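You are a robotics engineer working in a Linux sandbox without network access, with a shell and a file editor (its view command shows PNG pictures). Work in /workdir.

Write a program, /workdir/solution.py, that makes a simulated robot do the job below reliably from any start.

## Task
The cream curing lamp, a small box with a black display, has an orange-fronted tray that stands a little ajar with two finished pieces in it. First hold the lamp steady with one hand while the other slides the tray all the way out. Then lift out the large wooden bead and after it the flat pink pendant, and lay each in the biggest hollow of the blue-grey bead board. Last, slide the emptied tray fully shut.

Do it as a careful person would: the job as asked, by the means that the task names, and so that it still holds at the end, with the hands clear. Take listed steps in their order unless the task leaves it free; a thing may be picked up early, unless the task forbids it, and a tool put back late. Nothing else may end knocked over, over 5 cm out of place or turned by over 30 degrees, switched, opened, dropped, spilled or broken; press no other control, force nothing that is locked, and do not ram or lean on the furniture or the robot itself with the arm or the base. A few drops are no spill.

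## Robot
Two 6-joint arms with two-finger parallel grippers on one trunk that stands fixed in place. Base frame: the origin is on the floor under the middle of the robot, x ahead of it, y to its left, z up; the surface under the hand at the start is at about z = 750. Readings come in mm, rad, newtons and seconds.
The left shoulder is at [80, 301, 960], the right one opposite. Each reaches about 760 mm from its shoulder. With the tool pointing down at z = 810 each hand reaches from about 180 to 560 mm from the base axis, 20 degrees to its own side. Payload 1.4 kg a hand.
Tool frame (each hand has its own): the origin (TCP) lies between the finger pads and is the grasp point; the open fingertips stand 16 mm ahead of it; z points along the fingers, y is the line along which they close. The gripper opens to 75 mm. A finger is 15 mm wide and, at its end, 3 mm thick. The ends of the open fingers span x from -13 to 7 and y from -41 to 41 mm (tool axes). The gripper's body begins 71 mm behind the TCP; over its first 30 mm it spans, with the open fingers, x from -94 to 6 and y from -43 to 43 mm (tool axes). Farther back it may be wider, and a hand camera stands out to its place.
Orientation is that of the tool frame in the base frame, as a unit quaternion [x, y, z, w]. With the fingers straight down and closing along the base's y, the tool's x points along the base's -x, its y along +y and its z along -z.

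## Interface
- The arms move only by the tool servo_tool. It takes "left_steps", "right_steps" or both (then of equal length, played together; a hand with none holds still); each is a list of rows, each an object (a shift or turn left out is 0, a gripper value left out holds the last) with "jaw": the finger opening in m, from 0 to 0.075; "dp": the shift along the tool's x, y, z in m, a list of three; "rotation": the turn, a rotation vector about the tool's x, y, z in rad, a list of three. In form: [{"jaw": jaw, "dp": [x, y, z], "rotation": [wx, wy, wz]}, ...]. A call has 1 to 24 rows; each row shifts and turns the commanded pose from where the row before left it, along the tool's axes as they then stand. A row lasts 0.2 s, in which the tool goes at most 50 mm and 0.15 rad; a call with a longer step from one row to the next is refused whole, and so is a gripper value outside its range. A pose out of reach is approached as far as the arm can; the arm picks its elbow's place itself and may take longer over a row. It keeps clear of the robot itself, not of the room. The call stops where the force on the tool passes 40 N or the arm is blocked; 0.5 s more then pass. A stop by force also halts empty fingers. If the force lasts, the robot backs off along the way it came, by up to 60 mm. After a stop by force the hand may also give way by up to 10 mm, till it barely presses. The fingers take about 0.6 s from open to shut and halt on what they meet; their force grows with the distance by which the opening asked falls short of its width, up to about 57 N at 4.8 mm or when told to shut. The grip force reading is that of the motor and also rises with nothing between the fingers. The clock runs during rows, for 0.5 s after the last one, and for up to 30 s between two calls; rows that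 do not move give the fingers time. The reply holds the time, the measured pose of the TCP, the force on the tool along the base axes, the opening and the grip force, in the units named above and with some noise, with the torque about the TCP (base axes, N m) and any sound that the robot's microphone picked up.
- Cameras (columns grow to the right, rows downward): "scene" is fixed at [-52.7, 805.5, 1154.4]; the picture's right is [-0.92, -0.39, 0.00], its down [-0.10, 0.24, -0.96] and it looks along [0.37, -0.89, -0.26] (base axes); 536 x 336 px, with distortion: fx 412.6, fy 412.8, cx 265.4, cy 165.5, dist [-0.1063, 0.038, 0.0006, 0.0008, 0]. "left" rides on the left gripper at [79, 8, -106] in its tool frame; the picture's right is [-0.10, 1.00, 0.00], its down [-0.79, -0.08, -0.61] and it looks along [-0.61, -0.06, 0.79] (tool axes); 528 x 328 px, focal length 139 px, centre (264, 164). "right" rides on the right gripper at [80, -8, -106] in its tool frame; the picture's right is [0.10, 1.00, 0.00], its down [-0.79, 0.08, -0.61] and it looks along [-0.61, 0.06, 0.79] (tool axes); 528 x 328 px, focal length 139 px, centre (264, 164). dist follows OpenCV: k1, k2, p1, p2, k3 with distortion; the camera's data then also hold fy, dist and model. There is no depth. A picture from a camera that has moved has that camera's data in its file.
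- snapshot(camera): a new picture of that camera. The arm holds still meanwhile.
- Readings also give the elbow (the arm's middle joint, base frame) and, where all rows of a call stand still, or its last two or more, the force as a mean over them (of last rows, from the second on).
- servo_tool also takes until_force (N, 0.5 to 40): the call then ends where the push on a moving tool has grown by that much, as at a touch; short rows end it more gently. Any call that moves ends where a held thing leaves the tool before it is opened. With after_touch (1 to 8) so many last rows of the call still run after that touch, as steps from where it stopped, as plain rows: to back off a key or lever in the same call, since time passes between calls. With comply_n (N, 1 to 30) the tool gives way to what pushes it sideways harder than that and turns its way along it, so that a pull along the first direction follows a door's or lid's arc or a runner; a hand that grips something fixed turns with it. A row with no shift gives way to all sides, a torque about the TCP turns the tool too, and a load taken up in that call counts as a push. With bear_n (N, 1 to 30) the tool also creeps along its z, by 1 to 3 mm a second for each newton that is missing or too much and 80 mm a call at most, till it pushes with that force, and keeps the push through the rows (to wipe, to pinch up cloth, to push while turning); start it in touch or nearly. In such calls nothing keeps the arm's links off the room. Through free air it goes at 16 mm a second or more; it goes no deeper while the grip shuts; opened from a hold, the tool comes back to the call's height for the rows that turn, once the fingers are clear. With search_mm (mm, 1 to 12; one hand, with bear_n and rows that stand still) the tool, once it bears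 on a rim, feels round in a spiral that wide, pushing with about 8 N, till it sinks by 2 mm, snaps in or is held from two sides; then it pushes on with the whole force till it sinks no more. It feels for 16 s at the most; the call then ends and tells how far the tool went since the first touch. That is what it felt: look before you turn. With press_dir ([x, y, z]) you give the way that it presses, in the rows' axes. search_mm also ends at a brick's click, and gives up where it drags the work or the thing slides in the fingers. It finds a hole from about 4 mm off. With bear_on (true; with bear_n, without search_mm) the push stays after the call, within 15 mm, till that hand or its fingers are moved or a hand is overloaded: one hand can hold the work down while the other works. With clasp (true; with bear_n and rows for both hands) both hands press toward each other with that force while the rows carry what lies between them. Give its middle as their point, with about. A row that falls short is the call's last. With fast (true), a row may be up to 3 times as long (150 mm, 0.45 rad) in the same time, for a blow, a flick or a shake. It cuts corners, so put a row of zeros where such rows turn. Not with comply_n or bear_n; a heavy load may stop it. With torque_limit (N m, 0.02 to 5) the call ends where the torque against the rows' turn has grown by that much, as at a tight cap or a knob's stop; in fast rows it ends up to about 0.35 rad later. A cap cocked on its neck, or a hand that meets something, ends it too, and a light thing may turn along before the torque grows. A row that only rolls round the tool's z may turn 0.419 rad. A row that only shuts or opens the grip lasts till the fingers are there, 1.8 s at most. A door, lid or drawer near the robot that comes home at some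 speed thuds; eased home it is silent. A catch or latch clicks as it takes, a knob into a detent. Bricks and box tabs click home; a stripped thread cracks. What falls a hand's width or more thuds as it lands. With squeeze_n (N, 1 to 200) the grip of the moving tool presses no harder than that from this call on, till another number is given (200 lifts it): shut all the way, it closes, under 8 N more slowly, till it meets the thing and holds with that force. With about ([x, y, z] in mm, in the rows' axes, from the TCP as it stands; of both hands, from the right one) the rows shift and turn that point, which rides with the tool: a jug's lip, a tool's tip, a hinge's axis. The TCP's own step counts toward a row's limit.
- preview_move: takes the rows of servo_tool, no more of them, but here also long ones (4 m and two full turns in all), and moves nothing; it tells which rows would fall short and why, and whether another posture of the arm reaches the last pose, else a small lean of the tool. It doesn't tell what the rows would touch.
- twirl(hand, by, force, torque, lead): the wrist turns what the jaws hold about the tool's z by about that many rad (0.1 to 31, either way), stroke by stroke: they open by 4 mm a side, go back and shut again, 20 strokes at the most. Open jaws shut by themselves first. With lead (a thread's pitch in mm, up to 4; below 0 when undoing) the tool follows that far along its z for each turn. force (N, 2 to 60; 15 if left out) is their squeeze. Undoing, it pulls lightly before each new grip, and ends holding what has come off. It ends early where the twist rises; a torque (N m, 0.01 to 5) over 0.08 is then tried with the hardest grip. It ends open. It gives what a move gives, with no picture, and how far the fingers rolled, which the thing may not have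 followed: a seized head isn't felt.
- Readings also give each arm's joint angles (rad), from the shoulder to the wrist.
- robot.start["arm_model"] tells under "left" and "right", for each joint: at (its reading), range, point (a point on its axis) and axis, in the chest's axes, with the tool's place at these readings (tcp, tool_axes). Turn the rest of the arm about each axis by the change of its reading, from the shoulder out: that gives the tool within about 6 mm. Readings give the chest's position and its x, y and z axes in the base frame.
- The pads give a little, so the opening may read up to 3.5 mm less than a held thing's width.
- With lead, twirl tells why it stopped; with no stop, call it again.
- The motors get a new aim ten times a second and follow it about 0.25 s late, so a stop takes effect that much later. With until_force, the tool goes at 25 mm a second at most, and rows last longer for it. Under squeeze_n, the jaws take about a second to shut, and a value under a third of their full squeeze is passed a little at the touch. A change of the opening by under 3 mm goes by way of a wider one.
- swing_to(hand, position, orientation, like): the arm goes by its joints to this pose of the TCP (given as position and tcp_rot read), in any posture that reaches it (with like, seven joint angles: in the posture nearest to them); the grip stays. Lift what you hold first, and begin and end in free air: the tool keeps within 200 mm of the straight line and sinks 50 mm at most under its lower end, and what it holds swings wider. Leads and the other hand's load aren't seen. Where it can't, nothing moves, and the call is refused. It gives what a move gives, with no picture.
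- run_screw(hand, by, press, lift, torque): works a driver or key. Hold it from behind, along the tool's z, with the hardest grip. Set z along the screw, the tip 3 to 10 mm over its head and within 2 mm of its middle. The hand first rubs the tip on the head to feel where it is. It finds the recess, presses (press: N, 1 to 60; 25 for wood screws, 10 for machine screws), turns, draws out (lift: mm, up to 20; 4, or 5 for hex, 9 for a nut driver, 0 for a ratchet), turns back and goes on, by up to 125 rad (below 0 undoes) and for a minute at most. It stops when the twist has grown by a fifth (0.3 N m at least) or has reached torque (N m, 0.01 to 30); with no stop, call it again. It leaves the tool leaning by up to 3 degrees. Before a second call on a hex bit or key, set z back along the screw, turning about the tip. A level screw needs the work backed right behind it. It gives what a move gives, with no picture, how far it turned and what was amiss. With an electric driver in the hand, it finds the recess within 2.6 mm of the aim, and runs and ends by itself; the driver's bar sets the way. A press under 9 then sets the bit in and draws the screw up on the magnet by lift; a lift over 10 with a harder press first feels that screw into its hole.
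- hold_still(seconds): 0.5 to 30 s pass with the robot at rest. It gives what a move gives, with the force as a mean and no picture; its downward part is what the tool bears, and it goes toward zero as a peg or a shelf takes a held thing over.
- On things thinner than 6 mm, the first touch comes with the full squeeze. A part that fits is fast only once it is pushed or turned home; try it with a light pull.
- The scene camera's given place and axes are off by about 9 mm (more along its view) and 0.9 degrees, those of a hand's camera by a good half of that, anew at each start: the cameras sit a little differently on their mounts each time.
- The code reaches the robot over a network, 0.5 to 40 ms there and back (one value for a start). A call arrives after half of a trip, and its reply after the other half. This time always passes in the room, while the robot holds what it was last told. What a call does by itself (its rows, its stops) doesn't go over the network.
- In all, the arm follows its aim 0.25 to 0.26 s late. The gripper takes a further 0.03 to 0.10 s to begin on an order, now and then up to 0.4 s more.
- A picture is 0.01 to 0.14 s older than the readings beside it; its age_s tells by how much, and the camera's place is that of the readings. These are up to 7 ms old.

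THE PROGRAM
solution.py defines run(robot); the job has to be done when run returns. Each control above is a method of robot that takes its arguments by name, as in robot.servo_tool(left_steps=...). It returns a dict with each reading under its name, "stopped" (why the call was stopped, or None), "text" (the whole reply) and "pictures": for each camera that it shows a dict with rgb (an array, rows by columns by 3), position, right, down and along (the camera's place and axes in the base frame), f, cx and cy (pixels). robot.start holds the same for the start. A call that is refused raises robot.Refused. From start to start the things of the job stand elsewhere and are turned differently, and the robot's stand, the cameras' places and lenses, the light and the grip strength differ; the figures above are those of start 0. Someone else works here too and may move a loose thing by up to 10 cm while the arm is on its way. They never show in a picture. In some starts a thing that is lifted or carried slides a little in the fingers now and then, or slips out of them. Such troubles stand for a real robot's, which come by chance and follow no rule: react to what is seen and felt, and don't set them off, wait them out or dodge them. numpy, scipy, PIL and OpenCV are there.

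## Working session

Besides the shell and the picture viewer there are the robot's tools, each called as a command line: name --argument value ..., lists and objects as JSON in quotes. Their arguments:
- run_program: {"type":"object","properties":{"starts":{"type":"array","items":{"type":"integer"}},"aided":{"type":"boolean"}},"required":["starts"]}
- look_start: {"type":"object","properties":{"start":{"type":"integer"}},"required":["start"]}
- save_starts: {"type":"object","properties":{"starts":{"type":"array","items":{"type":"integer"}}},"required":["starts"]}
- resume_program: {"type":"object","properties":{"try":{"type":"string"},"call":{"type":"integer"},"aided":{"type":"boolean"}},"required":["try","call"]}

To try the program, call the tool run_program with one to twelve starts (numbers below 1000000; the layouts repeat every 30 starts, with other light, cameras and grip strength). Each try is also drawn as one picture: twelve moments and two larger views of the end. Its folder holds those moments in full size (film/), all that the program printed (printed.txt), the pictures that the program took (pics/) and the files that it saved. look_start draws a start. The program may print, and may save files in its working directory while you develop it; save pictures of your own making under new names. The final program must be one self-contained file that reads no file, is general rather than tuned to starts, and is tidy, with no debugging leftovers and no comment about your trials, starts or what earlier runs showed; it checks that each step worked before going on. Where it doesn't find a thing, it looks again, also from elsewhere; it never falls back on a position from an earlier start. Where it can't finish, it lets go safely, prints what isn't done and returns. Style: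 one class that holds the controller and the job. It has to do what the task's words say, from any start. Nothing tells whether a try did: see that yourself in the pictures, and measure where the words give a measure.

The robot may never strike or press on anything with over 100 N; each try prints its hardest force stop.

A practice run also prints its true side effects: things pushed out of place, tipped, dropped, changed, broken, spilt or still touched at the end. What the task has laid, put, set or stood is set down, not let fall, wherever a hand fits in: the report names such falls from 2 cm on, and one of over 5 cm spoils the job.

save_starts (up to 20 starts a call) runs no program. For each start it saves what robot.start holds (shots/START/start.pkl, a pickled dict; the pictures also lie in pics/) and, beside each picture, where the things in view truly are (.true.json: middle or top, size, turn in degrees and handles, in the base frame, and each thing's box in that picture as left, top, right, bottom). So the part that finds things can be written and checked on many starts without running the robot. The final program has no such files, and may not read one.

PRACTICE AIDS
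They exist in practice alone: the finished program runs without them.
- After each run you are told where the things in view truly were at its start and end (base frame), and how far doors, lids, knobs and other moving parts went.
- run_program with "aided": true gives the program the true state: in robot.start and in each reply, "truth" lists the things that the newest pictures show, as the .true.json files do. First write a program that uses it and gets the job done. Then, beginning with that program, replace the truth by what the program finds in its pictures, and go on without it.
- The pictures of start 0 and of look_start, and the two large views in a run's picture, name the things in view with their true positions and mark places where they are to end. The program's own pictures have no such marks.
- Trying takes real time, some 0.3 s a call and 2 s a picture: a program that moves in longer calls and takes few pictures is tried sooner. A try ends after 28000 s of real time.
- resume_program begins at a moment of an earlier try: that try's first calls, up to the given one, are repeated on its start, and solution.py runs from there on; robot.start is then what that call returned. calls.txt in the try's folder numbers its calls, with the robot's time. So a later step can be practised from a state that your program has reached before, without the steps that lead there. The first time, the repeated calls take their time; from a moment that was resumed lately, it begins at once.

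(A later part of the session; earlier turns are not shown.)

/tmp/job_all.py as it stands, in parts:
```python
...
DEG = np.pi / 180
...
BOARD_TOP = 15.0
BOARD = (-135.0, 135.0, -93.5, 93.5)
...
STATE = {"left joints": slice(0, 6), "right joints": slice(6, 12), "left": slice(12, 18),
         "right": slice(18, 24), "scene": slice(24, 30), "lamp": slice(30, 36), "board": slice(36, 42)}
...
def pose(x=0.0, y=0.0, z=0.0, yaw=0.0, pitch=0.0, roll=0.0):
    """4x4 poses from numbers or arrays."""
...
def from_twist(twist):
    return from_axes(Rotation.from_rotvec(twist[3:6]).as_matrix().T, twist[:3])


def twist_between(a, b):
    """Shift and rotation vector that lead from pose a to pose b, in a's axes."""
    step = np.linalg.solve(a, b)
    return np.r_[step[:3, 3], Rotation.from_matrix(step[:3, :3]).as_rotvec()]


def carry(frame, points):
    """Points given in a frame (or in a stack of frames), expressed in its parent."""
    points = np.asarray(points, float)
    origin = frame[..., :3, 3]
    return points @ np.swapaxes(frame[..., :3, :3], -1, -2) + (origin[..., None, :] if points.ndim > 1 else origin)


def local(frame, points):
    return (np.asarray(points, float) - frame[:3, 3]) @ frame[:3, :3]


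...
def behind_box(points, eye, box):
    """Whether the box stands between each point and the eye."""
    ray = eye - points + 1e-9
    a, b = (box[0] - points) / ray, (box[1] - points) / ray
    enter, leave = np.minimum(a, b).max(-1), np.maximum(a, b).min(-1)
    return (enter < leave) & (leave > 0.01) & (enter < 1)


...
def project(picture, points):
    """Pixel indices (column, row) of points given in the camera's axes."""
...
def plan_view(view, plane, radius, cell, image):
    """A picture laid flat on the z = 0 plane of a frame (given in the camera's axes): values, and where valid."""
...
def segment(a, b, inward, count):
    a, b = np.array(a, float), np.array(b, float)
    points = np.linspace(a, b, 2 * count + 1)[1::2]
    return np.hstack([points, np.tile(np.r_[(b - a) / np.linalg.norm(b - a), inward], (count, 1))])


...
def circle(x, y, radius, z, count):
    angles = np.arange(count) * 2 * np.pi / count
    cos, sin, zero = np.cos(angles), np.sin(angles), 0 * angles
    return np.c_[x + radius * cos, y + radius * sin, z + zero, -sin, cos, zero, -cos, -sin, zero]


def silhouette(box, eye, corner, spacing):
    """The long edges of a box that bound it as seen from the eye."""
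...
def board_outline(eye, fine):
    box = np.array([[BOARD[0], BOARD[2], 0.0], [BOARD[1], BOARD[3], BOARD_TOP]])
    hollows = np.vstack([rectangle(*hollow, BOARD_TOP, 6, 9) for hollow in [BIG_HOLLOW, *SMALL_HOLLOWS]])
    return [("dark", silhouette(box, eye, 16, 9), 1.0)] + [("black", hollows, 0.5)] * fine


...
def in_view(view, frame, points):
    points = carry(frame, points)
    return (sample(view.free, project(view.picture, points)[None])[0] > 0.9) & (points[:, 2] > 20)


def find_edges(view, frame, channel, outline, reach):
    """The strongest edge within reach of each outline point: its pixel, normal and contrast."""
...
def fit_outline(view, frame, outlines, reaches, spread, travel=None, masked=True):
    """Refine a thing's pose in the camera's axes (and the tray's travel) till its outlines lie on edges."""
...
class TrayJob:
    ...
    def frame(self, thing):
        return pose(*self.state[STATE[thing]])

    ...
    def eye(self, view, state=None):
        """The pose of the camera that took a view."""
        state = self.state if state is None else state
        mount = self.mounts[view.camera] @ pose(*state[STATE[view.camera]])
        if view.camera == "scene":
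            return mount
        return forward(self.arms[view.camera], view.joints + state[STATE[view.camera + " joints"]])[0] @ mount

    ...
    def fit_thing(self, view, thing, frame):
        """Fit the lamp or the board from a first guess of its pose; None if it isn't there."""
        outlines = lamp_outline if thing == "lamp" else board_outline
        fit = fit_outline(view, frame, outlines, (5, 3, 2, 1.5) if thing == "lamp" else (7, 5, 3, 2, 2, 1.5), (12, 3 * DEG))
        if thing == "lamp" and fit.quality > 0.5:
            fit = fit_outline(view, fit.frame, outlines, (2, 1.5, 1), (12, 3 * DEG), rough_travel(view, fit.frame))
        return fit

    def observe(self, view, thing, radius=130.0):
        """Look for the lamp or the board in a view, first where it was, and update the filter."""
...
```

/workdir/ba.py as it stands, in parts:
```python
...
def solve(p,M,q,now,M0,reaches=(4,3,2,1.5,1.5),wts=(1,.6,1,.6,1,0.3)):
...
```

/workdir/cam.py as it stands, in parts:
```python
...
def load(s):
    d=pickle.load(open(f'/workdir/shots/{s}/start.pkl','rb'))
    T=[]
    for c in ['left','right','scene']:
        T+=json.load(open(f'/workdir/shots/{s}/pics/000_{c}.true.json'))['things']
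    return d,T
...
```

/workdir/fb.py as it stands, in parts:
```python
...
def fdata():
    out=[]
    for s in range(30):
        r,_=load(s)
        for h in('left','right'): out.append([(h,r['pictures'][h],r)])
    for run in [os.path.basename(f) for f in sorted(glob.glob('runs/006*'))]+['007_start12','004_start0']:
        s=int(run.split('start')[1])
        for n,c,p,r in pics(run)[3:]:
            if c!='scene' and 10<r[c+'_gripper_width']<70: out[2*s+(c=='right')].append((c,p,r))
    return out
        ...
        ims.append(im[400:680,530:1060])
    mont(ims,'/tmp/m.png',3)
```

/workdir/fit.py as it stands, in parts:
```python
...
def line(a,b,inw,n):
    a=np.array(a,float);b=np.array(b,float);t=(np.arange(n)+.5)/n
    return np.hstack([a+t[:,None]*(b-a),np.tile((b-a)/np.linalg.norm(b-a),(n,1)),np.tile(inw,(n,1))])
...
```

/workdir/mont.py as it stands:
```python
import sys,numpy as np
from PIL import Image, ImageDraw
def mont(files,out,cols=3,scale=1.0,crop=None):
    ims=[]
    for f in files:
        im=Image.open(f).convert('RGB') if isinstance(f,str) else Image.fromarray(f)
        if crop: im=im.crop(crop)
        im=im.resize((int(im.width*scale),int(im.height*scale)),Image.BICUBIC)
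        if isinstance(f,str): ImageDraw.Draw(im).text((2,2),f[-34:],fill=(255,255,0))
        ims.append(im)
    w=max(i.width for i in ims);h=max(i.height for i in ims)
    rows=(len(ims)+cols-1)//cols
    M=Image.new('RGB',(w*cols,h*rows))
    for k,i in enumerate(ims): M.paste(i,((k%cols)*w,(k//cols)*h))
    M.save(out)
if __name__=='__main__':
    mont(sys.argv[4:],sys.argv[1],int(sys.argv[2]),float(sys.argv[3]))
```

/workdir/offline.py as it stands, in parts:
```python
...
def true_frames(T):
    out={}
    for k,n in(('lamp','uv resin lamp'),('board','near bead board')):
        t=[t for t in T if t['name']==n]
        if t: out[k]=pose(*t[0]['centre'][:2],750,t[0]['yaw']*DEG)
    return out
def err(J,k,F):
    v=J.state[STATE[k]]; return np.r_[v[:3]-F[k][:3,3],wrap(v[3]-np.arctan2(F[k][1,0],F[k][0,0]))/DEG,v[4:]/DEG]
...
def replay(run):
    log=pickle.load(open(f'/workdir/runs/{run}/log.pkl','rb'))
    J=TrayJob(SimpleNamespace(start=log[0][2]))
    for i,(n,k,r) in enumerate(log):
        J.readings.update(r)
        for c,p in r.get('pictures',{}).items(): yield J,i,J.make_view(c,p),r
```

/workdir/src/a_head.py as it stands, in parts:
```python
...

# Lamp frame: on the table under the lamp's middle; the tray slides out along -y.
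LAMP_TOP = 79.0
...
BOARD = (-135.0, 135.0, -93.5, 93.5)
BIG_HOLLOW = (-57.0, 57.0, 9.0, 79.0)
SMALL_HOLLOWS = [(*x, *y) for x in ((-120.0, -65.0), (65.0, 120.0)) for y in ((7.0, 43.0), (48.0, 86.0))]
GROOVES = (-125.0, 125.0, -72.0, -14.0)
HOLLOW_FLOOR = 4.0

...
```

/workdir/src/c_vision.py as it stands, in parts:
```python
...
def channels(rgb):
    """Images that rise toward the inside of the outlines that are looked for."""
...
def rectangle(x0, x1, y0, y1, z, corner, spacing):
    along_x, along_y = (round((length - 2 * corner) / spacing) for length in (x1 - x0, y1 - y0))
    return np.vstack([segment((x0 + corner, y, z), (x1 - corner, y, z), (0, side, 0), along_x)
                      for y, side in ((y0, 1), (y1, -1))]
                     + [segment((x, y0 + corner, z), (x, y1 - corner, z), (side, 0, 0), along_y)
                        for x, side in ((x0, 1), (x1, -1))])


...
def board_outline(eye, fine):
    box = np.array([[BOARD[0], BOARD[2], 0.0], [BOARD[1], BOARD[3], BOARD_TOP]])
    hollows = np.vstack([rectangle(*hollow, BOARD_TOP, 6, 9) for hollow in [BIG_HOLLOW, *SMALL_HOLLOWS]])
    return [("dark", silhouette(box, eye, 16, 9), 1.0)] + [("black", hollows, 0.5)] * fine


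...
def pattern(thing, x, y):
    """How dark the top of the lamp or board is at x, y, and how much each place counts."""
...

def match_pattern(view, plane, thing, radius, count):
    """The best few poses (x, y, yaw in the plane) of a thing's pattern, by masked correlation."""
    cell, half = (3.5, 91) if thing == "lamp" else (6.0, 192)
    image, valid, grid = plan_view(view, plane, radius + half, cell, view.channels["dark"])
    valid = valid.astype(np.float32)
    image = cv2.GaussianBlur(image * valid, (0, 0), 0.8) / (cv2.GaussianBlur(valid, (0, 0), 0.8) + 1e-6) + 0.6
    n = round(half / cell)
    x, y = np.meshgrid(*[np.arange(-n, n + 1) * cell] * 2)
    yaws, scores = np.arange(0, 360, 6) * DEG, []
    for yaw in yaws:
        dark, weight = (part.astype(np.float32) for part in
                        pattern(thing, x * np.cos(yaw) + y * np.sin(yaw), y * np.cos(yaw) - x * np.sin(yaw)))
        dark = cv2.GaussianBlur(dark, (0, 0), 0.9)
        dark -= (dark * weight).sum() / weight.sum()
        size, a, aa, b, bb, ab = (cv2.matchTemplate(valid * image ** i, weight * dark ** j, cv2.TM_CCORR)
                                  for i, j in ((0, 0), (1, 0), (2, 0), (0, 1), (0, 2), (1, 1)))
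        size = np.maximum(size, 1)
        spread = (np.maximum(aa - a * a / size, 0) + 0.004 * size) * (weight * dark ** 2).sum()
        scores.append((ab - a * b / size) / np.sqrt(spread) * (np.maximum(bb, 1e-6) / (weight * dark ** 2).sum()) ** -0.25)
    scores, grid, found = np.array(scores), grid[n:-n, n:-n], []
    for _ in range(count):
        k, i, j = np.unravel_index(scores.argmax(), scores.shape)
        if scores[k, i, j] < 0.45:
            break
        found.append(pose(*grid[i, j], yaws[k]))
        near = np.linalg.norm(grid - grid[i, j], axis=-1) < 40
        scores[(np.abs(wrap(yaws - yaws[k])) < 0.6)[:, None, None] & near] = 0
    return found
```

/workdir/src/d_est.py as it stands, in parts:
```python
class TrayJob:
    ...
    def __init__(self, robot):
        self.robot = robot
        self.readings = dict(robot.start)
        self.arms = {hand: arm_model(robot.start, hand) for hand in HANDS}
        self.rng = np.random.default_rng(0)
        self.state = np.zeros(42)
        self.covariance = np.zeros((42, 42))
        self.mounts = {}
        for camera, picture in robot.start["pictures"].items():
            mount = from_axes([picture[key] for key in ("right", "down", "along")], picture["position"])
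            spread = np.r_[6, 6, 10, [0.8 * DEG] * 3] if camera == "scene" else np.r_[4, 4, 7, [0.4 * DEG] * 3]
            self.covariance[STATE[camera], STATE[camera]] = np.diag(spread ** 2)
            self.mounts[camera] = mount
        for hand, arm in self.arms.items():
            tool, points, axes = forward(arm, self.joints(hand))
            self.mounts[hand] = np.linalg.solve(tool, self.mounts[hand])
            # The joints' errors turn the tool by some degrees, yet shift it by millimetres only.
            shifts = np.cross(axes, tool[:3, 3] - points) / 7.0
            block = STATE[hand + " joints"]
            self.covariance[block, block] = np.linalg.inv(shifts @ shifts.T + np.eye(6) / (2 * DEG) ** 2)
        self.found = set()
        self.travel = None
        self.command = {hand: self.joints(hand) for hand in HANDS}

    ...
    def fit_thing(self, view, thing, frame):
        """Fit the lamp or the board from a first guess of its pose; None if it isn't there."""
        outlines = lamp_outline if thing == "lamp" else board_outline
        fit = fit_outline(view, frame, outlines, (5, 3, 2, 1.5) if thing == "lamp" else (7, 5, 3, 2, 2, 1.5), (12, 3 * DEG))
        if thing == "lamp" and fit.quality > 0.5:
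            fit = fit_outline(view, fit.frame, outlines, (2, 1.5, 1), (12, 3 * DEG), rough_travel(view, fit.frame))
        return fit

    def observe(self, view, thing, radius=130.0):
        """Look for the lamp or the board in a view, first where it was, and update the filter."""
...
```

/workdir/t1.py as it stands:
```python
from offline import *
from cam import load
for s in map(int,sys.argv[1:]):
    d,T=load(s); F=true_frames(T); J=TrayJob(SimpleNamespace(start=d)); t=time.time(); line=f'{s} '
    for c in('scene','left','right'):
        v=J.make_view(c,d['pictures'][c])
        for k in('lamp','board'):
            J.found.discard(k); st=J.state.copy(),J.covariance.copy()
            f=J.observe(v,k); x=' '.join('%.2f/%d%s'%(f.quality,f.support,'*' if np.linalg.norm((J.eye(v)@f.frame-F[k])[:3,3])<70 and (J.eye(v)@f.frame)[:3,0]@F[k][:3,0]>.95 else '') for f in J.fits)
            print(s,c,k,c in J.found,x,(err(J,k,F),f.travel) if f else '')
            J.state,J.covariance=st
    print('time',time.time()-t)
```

```bash
cd /workdir && cat > t3.py <<'E'
from offline import *
D=[]
for run in [os.path.basename(f) for f in sorted(glob.glob('runs/006*'))]:
    F=None
    for J,i,v,r in replay(run):
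        F=F or true_frames(r['truth'])
        if 'lamp' not in J.found:
            J.state[STATE['lamp']][:4]=*F['lamp'][:3,3],np.arctan2(F['lamp'][1,0],F['lamp'][0,0]); J.found.add('lamp'); J.covariance[30:36,30:36]=np.diag(np.r_[2,2,.3,.01,.002,.002]**2)
        fr=np.linalg.solve(J.eye(v),J.frame('lamp'))
        f=J.observe(v,'lamp') if in_view(v,fr,np.array([[-20,-30,79.]]))[0] else None
        if f: print(round(f.d2),end=' ')
        if v.camera!='scene' and i>0:
            fr=np.linalg.solve(J.eye(v),F['board'])
            if np.linalg.norm(fr[:3,3])<380:
                f=J.fit_thing(v,'board',fr)
                if f.support>60: D.append((v,f,fr)); print('[%.2f/%d]'%(f.quality,f.support),twist_between(fr,f.frame)*[1,1,1,57,57,57])
    print()
pickle.dump(D,open('/tmp/bd.pkl','wb'))
S=0;N=0
for v,f,fr in D:
    im,ok,g=plan_view(v,f.frame@pose(z=15),160,.3125,v.picture['rgb'].astype(np.float32)); im/=np.median(im[400:600,350:650][ok[400:600,350:650]],0) if ok[400:600,350:650].any() else np.inf
    S=S+im*ok[...,None];N=N+ok[...,None]
A=np.clip(S/np.maximum(N,1)*255-130,0,255).astype(np.uint8)[::-1].copy()
A=np.clip((S/np.maximum(N,1)-.6)*300,0,255).astype(np.uint8)[::-1].copy()
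for x in range(-150,151,10):
    cv2.line(A,(int(512+x*3.2),0),(int(512+x*3.2),14 if x%50 else 30),(255,0,0)); cv2.line(A,(0,int(512+x*3.2)),(14 if x%50 else 30,int(512+x*3.2)),(255,0,0))
for p in np.vstack([o for _,o,_ in board_outline(np.array([0,0,300]),True)]): cv2.circle(A,(int(512+p[0]*3.2),int(512-p[1]*3.2)),1,(0,255,0),-1)
mont([A],'/tmp/m.png',1)
E
python3 t3.py
```

```text
4 4 5 3 [0.69/61] [ 0.6  7.8 -7.2  2.2  0.6  1.7]
12 3 13 4 [0.70/62] [-0.2 -4.6  2.7 -0.1 -0.   1.2]
7 2 2 1 15 5 4 4 11 12 [0.48/62] [ 10.1  -1.8 -10.3   3.    6.1  -1.4]
[0.52/65] [  3.1  -5.  -15.5   3.1   2.8  -1.3]
[0.58/72] [ 6.9 -4.3 -5.2  0.4  1.2  0.5]
4 [0.51/63] [11.4 -4.4 -8.7  3.2  6.6  0.1]
3 [0.51/64] [10.9 -4.  -6.2 -0.2  5.4  0.3]
1 
2 5 15 6 2 2 10 7 1 2 2 4 8 14 2 3 [0.54/67] [-6.7  3.2 -7.1  3.5 -1.1 -1.1]
9 4 2 
3 2 5 4 30 6 8 0 6 2 1 8 13 2 2 2 [0.64/78] [ 1.  -8.2  0.6  1.3  0.9 -0.9]
[0.50/63] [-0.7 -6.1 -3.4 -1.   3.7 -1. ]
11 4 2 1 
4 4 2 2 3 7 6 8 10 2 3 6 2 8 5 5 [0.58/74] [ 6.7  1.1 -2.4 -0.3  0.8 -0.6]
[0.61/77] [ 4.6  1.9 -0.7  0.2  0.2 -0.1]
[0.59/76] [ 5.9  2.4 -0.6  0.2  0.5 -0.2]
[0.60/76] [ 5.5  2.3 -0.8  0.1  0.5 -0.3]
[0.57/74] [ 5.3  2.7 -0.9  0.1  0.4 -0.1]

6 4 0 2 2 2 7 3 98 33 14 10 20 22 11 10 8 6 15 [0.59/61] [11.1 -0.  -8.7 -1.7 -0.1  0.7]
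5 1 0 
0 2 6 1 5 6 3 4 2 2 1 1 7 13 10 1 9 [0.59/73] [ 4.8 -1.5 -4.   0.4  0.5  0.4]
[0.61/70] [ 2.9  2.1 -3.7  0.   0.1  0.5]
[0.70/90] [ 4.2 -1.4 -2.9  0.8  0.4  0.7]
[0.60/68] [ 5.7 -0.3 -2.6  0.6  0.5  0.4]
```

View /tmp/m.png

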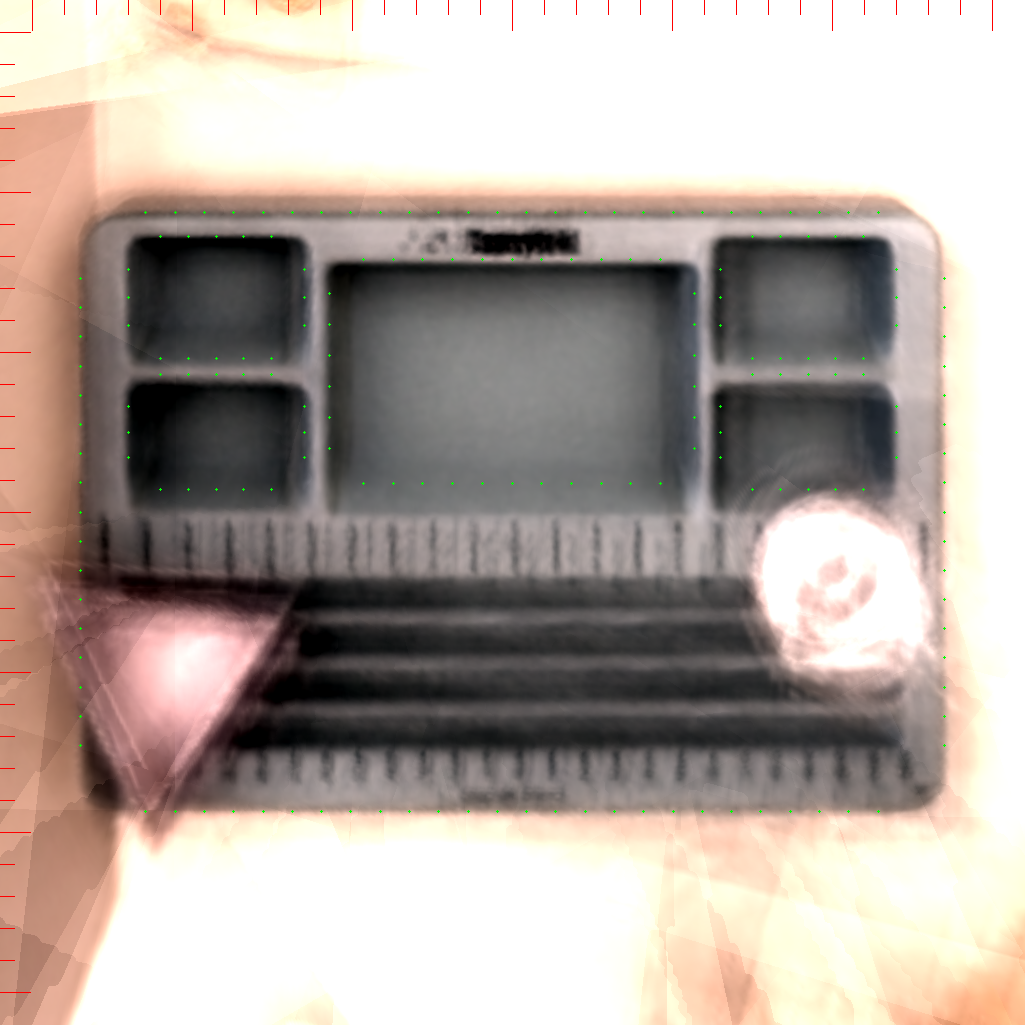

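```bash
cd /workdir && cat > t4.py <<'E'
from offline import *
np.set_printoptions(precision=2)
D=pickle.load(open('/tmp/bd.pkl','rb'))
q=np.array([57.5,-1,78,62.5,119.5,0.5,41,46,86.5,-20,-74.])
def model(q):
    def f(eye,fine):
        box=np.array([[BOARD[0], BOARD[2], 0.0], [BOARD[1], BOARD[3], BOARD_TOP]])
        H=[(-q[0],q[0],q[1],q[2])]+[(*x,*y) for x in((-q[4],-q[3]),(q[3],q[4])) for y in((q[5],q[6]),(q[7],q[8]))]
        def rect(h,nx,ny):
            x0,x1,y0,y1=h;c=6;z=15
            return np.vstack([segment((x0+c,y,z),(x1-c,y,z),(0,s,0),nx) for y,s in((y0,1),(y1,-1))]+[segment((x,y0+c,z),(x,y1-c,z),(s,0,0),ny) for x,s in((x0,1),(x1,-1))])
        I=np.vstack([rect(h,*((12,8) if i==0 else (5,3))) for i,h in enumerate(H)]+[segment((-60,y,15),(70,y,15),(0,s,0),12) for y,s in((q[9],-1),(q[10],1))])
        return [('black',silhouette(box,eye,16,9),1.0)]+[('black',I,.7)]*fine
    return f
for it in range(8):
    A=np.zeros((11,11));b=np.zeros(11);ims=[];O=[]
    for k,(v,f,fr) in enumerate(D):
        f=fit_outline(v,f.frame,model(q),(3,2,2,1.5,1),(12,3*DEG)); D[k]=(v,f,fr); eye=local(f.frame,(0,0,0))
        G=model(q)(eye,True); P=lambda q:np.vstack([o for _,o,_ in model(q)(eye,True)])
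        t,n,c=find_edges(v,f.frame,'black',P(q),1.5); res=lambda q,F=f.frame:((t-project(v.picture,carry(F,P(q)[:,:3])))*n).sum(1)
        r=res(q); w=np.minimum(c/.06,1)*in_view(v,f.frame,P(q)[:,:3])/(1+(r/.5)**2)
        K=np.stack([(r-res(q+.01*e))/.01 for e in np.eye(11)],1); Jm=np.stack([(r-res(q,f.frame@from_twist(1e-4*e)))/1e-4 for e in np.eye(6)],1)
        H=Jm.T@(Jm*w[:,None])+np.diag([.01]*3+[300]*3); X=K.T@(Jm*w[:,None]); A+=K.T@(K*w[:,None])-X@np.linalg.solve(H,X.T); b+=K.T@(w*r)-X@np.linalg.solve(H,Jm.T@(w*r))
        if it==7:
            print('%.2f/%d'%(f.quality,f.support),twist_between(fr,f.frame)*[1,1,1,57,57,57],np.sqrt(np.diag(f.covariance))*[1,1,1,57,57,57])
            im=cv2.resize(v.picture['rgb'],None,fx=3,fy=3,interpolation=cv2.INTER_CUBIC)
            for x,ww in zip((project(v.picture,carry(f.frame,P(q)[:,:3]))+.5)*3,w): cv2.circle(im,(int(x[0]),int(x[1])),1,(0,255,0) if ww>.2 else (255,0,0),-1)
            cc=project(v.picture,f.frame[:3,3])*3; ims.append(cv2.getRectSubPix(im,(560,460),(float(cc[0]),float(cc[1]))))
    q=q+np.linalg.solve(A+np.eye(11),b); print(q)
mont(ims[::2],'/tmp/m.png',3)
E
python3 t4.py
```

```text
[ 57.98  -1.11  78.01  62.68 119.45   0.06  40.62  45.4   86.24 -20.62 -74.02]
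[ 58.22  -1.27  77.97  62.82 119.44  -0.22  40.41  45.07  86.14 -20.91 -74.05]
[ 58.33  -1.41  77.96  62.92 119.44  -0.44  40.28  44.87  86.09 -21.09 -74.1 ]
[ 58.4   -1.5   77.94  62.93 119.44  -0.62  40.18  44.75  86.07 -21.21 -74.14]
[ 58.43  -1.55  77.92  62.94 119.44  -0.72  40.14  44.7   86.05 -21.27 -74.17]
[ 58.44  -1.58  77.91  62.94 119.44  -0.79  40.12  44.67  86.04 -21.31 -74.18]
[ 58.45  -1.6   77.9   62.95 119.45  -0.82  40.1   44.66  86.03 -21.34 -74.19]
0.63/74 [-1.21 -4.03  4.31 -0.62  0.56  2.  ] [0.42 1.22 0.99 0.27 0.46 0.49]
0.74/89 [ 1.12 -5.49  4.69 -0.11 -0.4   0.79] [0.62 0.8  0.79 0.29 0.2  0.17]
0.46/78 [ 10.06  -1.89 -10.94   2.83   6.3   -1.57] [0.39 0.27 0.52 0.33 0.44 0.18]
0.53/85 [  2.84  -5.43 -16.28   3.13   2.78  -1.34] [0.28 0.69 0.88 0.36 0.42 0.25]
0.86/138 [ 5.28 -4.48 -3.47  0.36 -0.63  0.45] [0.2  0.13 0.29 0.24 0.24 0.09]
0.47/77 [12.06 -4.38 -9.29  2.99  7.22 -0.05] [0.39 0.14 0.43 0.31 0.37 0.11]
0.83/135 [ 5.17 -4.03 -3.48  0.62 -0.61  0.27] [0.2  0.12 0.29 0.28 0.25 0.08]
0.53/85 [-7.18  4.36 -1.09 -1.96 -0.67 -1.26] [0.31 0.21 0.72 0.52 0.38 0.16]
0.90/146 [ 0.46 -7.72 -0.28 -0.21  0.18 -0.8 ] [0.17 0.12 0.3  0.28 0.22 0.1 ]
0.64/103 [-0.81 -6.28 -2.48 -1.    3.73 -1.12] [0.21 0.24 0.48 0.34 0.26 0.13]
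0.88/149 [ 5.99  1.3  -1.49  0.12  0.57 -0.56] [0.23 0.21 0.49 0.28 0.32 0.12]
0.85/141 [ 5.5   1.52 -1.1  -0.11  0.53 -0.22] [0.25 0.38 0.46 0.21 0.27 0.18]
0.86/145 [ 6.55  1.92 -1.36 -0.21  0.5  -0.25] [0.23 0.27 0.38 0.19 0.23 0.13]
0.86/143 [ 6.17  1.83 -1.56 -0.23  0.53 -0.28] [0.24 0.28 0.39 0.2  0.23 0.13]
0.85/143 [ 6.15  2.21 -1.71 -0.15  0.5  -0.11] [0.23 0.27 0.38 0.2  0.23 0.12]
0.51/73 [11.08  0.61 -9.68 -3.11 -0.91  1.37] [0.5  0.19 0.42 0.36 0.2  0.15]
0.77/125 [ 3.95 -1.86 -0.66 -1.11  1.35  0.46] [0.26 0.2  0.41 0.3  0.23 0.14]
0.90/138 [ 3.16  2.01 -3.03  0.19  0.59  0.58] [0.21 0.15 0.37 0.28 0.28 0.1 ]
0.87/151 [ 3.65 -0.84 -1.28 -0.91  0.76  0.53] [0.24 0.09 0.35 0.36 0.28 0.09]
0.90/139 [ 5.08  0.35 -1.64 -0.5   0.23  0.5 ] [0.22 0.11 0.3  0.36 0.27 0.1 ]
[ 58.46  -1.61  77.9   62.95 119.45  -0.84  40.1   44.65  86.03 -21.35 -74.2 ]
```

View /tmp/m.png

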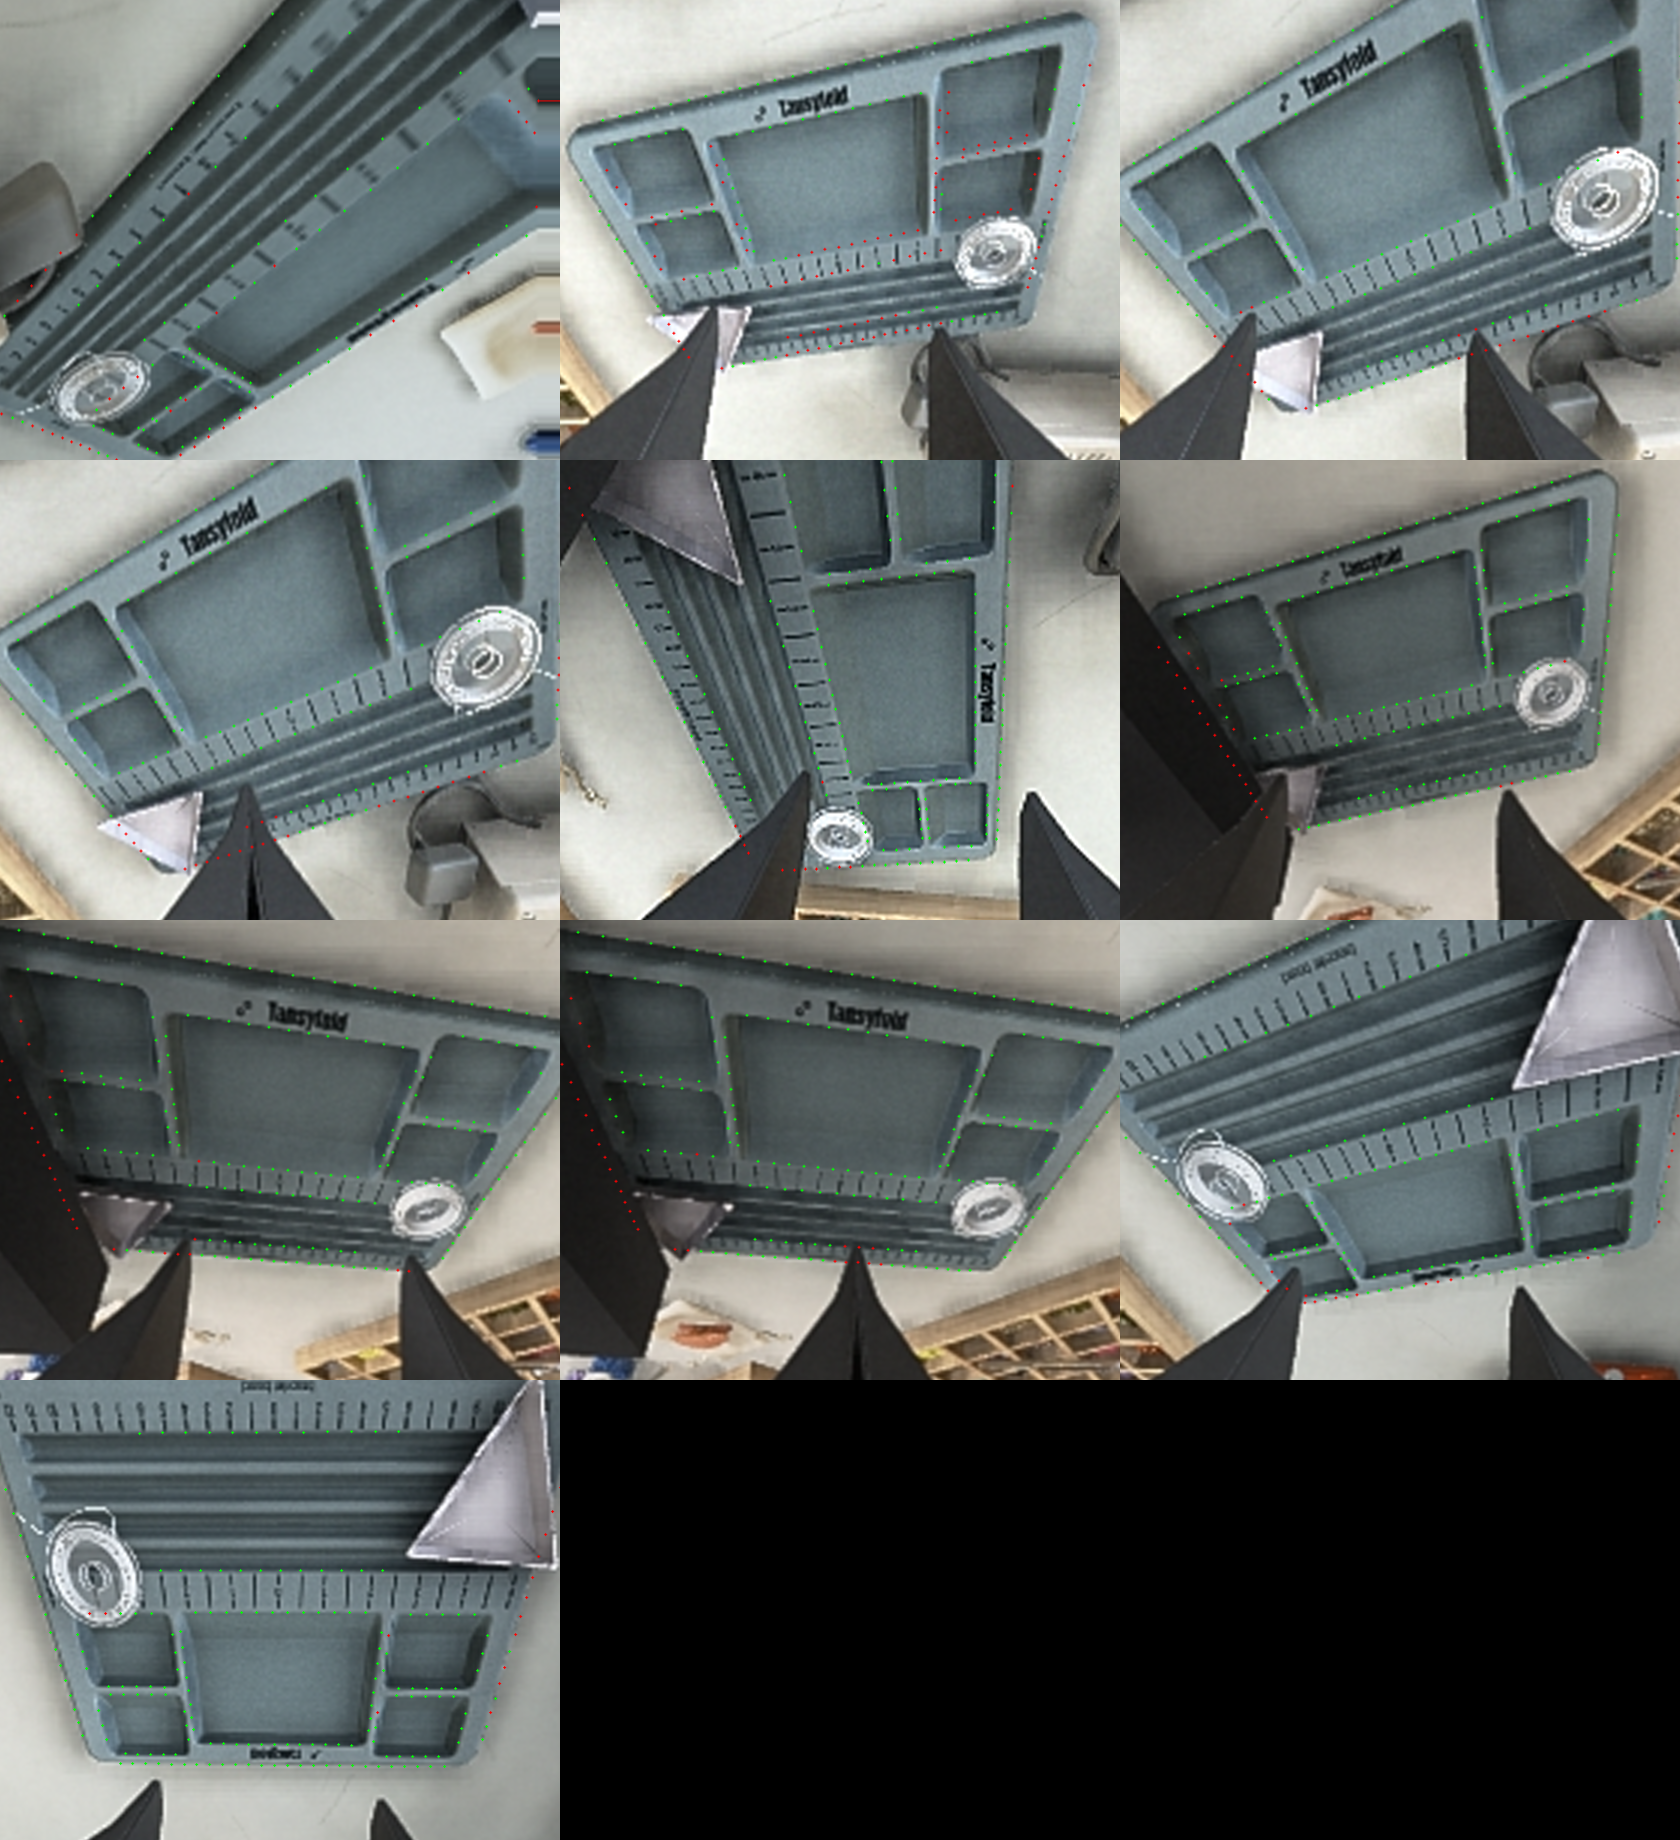

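```bash
cd /workdir && python3 - <<'E'
import re
def sub(f,a,b):
    s=open(f).read(); assert s.count(a)==1,(f,a,s.count(a)); open(f,'w').write(s.replace(a,b))
sub('src/a_head.py','''BIG_HOLLOW = (-57.0, 57.0, 9.0, 79.0)
SMALL_HOLLOWS = [(*x, *y) for x in ((-120.0, -65.0), (65.0, 120.0)) for y in ((7.0, 43.0), (48.0, 86.0))]
GROOVES = (-125.0, 125.0, -72.0, -14.0)
''','''BIG_HOLLOW = (-58.5, 58.5, -1.4, 77.9)
SMALL_HOLLOWS = [(*x, *y) for x in ((-119.5, -63.0), (63.0, 119.5)) for y in ((-1.0, 40.1), (44.7, 86.0))]
GROOVES = (-122.0, 122.0, -74.2, -21.3)
''')
sub('src/a_head.py','''# Lamp frame''','''# The beam that carries the arms, and the post on it.
BEAM = np.array([[-80.0, -420.0, 835.0], [125.0, 420.0, 892.0]])
POST = np.array([[-40.0, -35.0, 892.0], [35.0, 35.0, 1600.0]])

# Lamp frame''')
sub('src/c_vision.py','''    hollows = np.vstack([rectangle(*hollow, BOARD_TOP, 6, 9) for hollow in [BIG_HOLLOW, *SMALL_HOLLOWS]])
    return [("dark", silhouette(box, eye, 16, 9), 1.0)] + [("black", hollows, 0.5)] * fine
''','''    rims = [rectangle(*hollow, BOARD_TOP, 6, 9) for hollow in [BIG_HOLLOW, *SMALL_HOLLOWS]]
    rims.append(rectangle(-60, 70, *GROOVES[2:], BOARD_TOP, 0, 11)[:24])
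    return [("black", silhouette(box, eye, 16, 9), 0.5), ("black", np.vstack(rims), 0.5)]
''')
sub('src/c_vision.py','''def match_pattern(''','''def likeness(view, frame, thing):
    """Correlation of a thing's top with its pattern, and the share of that pattern which shows."""
    top, x, y = (LAMP_TOP, 66, 52) if thing == "lamp" else (BOARD_TOP, 129, 90)
    image, valid, grid = plan_view(view, frame @ pose(z=top), x, 1.5, view.channels["dark" if thing == "lamp" else "black"])
    dark = pattern(thing, grid[..., 0], grid[..., 1])[0].astype(np.float32)
    face = np.abs(grid[..., 1]) < y
    valid &= face
    if thing == "board" and valid.any():
        valid &= np.abs(image - np.median(image[valid])) < 0.22
    if valid.sum() < 200:
        return 0.0, 0.0

    def blur(values, sigma):
        return cv2.GaussianBlur(values * valid, (0, 0), sigma) / (cv2.GaussianBlur(np.float32(valid), (0, 0), sigma) + 1e-6)

    a, b = ((blur(values, 1.2) - blur(values, 25 if thing == "lamp" else 5))[valid] for values in (image, dark))
    marks = face & (dark > np.min(dark[face]))
    return (a * b).sum() / np.sqrt((a * a).sum() * (b * b).sum() + 1e-9), valid[marks].mean()


def match_pattern(''')
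sub('src/d_est.py','''        for hand, arm in self.arms.items():
            for finger in''','''        rows, columns = np.indices(free.shape)
        rays = np.dstack([columns - picture["cx"], rows - picture["cy"], 0 * rows + picture["f"]])
        free[behind_box(carry(eye, 20 * rays), eye[:3, 3], BEAM)] = 0.0
        for hand, arm in self.arms.items():
            for finger in''')
sub('src/d_est.py','''        return fit

    def observe''','''        fit.likeness, fit.shown = likeness(view, fit.frame, thing)
        return fit

    def observe''')
sub('src/d_est.py','''(7, 5, 3, 2, 2, 1.5), (12, 3 * DEG))''','''(7, 5, 4, 3, 2, 1.5, 1), (12, 2 * DEG))''')
sub('t1.py',"'%.2f/%d%s'%(f.quality,f.support,","'%.2f/%d/%.2f/%.2f%s'%(f.quality,f.support,f.likeness,f.shown,")
sub('t1.py',"print(s,c,k,c in J.found,x,(err(J,k,F),f.travel) if f else '')","print(s,c,k,x)")
E
(python3 t1.py $(seq 0 14) > /tmp/o1.txt &  python3 t1.py $(seq 15 29) > /tmp/o2.txt; wait)
cat > t1b.py <<'E'
import matplotlib
E
python3 - <<'E'
import numpy as np
np.set_printoptions(suppress=True,precision=2,linewidth=200)
for k in('lamp','board'):
    T=[];Fa=[];per={}
    for l in open('/tmp/o1.txt').readlines()+open('/tmp/o2.txt').readlines():
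        w=l.split()
        if len(w)>2 and w[2]==k:
            for x in w[3:]:
                v=[float(y) for y in x.strip('*').split('/')]+[int(w[0]),'slr'.index(w[1][0])]
                (T if '*' in x else Fa).append(v)
    T=np.array(T);Fa=np.array(Fa)
    Fa=Fa[Fa[:,3]>.3]
    print(k,'false top');print(Fa[np.argsort(-Fa[:,2])[:8]]); print('true',len(T)); print(T[np.argsort(T[:,2])][:45:2])
    print([T[T[:,4]==s,2].max(initial=0).item() for s in range(30)])
E
```

```text
lamp false top
[[ 0.49 31.    0.94  0.85  5.    2.  ]
 [ 0.5  16.    0.9   0.43 17.    2.  ]
 [ 0.69 33.    0.89  0.56 20.    1.  ]
 [ 0.31 14.    0.89  0.64 25.    0.  ]
 [ 0.47 41.    0.87  1.   27.    2.  ]
 [ 0.48 31.    0.87  0.85  1.    1.  ]
 [ 0.59 25.    0.86  0.56 27.    2.  ]
 [ 0.74 27.    0.84  0.43 24.    2.  ]]
true 56
[[ 0.32 26.    0.52  1.    5.    1.  ]
 [ 0.68 60.    0.84  1.    3.    0.  ]
 [ 0.89 75.    0.92  1.   20.    0.  ]
 [ 0.7  62.    0.94  1.    0.    0.  ]
 [ 0.77 67.    0.94  1.   28.    0.  ]
 [ 0.77 67.    0.95  1.    7.    0.  ]
 [ 0.68 60.    0.95  1.   23.    0.  ]
 [ 0.69 61.    0.95  1.   21.    0.  ]
 [ 0.6  52.    0.96  1.   22.    1.  ]
 [ 0.67 56.    0.96  1.   25.    1.  ]
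 [ 0.62 52.    0.96  1.    5.    2.  ]
 [ 0.84 73.    0.96  1.   27.    1.  ]
 [ 0.83 73.    0.96  1.    3.    1.  ]
 [ 0.45 38.    0.96  1.    2.    2.  ]
 [ 0.65 57.    0.97  1.    1.    1.  ]
 [ 0.9  65.    0.97  0.94 15.    0.  ]
 [ 0.89 78.    0.97  1.   24.    1.  ]
 [ 0.64 56.    0.97  1.    1.    0.  ]
 [ 0.7  60.    0.97  1.   23.    1.  ]
 [ 0.6  53.    0.97  1.   17.    0.  ]
 [ 0.96 84.    0.97  1.   15.    1.  ]
 [ 0.66 58.    0.97  1.   22.    0.  ]
 [ 0.98 80.    0.98  1.    4.    1.  ]]
[0.98, 0.97, 0.97, 0.98, 0.98, 0.96, 0.98, 0.95, 0.0, 0.0, 0.0, 0.0, 0.0, 0.0, 0.0, 0.97, 0.87, 0.97, 0.98, 0.0, 0.97, 0.97, 0.97, 0.97, 0.97, 0.98, 0.98, 0.96, 0.98, 0.98]
board false top
[[ 0.19  5.    0.47  0.41 27.    0.  ]
 [ 0.41 20.    0.44  0.5  22.    0.  ]
 [ 0.22 17.    0.38  0.57  1.    0.  ]
 [ 0.34 28.    0.35  0.68 22.    0.  ]
 [ 0.48 51.    0.34  0.97 16.    0.  ]
 [ 0.59 19.    0.33  0.34 26.    2.  ]
 [ 0.25  7.    0.3   0.39 15.    0.  ]
 [ 0.45 20.    0.3   0.44 17.    0.  ]]
true 36
[[ 0.18 12.    0.08  0.68  5.    2.  ]
 [ 0.64 39.    0.22  0.58 25.    1.  ]
 [ 0.41 29.    0.31  0.49 19.    2.  ]
 [ 0.59 63.    0.33  0.97 16.    1.  ]
 [ 0.78 77.    0.35  0.9  18.    2.  ]
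 [ 0.83 39.    0.38  0.4  25.    0.  ]
 [ 0.77 81.    0.39  0.99 28.    1.  ]
 [ 0.71 53.    0.42  0.71  1.    1.  ]
 [ 0.71 45.    0.43  0.55  2.    2.  ]
 [ 0.78 61.    0.44  0.55  1.    2.  ]
 [ 0.87 91.    0.45  0.89  6.    0.  ]
 [ 0.85 60.    0.48  0.7   5.    0.  ]
 [ 0.84 82.    0.48  0.95  6.    1.  ]
 [ 0.7  74.    0.49  0.91 15.    0.  ]
 [ 0.87 92.    0.52  0.93  3.    0.  ]
 [ 0.92 97.    0.57  0.94 29.    0.  ]
 [ 0.92 66.    0.6   0.61 23.    2.  ]
 [ 0.95 92.    0.62  0.88 20.    2.  ]]
[0.33, 0.44, 0.5, 0.52, 0.64, 0.48, 0.48, 0.0, 0.0, 0.0, 0.0, 0.0, 0.0, 0.0, 0.0, 0.49, 0.58, 0.43, 0.35, 0.31, 0.62, 0.27, 0.39, 0.6, 0.19, 0.38, 0.53, 0.6, 0.39, 0.57]Traceback (most recent call last):
  File "/workdir/t1.py", line 9, in <module>
    f=J.observe(v,k); x=' '.join('%.2f/%d/%.2f/%.2f%s'%(f.quality,f.support,f.likeness,f.shown,'*' if np.linalg.norm((J.eye(v)@f.frame-F[k])[:3,3])<70 and (J.eye(v)@f.frame)[:3,0]@F[k][:3,0]>.95 else '') for f in J.fits)
                        ~~~~~~~~^^^^^^^^^^^^^^^^^^^^^^^^^^^^^^^^^^^^^^^^^^^^^^^^^^^^^^^^^^^^^^^^^^^^^^^^^^^^^^^^^^^^^^^^^^^^^^^^^^^^^^^^^^^^^^^^^^^^^^^^^^^^^^^^^^^^^^^^^^^^^^^^^^^^^^^^^^^^^^^^^^^^^^^^^^^^^^^^^^^^^^^^^^^^
  File "/workdir/t1.py", line 9, in <genexpr>
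    f=J.observe(v,k); x=' '.join('%.2f/%d/%.2f/%.2f%s'%(f.quality,f.support,f.likeness,f.shown,'*' if np.linalg.norm((J.eye(v)@f.frame-F[k])[:3,3])<70 and (J.eye(v)@f.frame)[:3,0]@F[k][:3,0]>.95 else '') for f in J.fits)
                                                                                                                                       ~^^^
KeyError: 'board'
```

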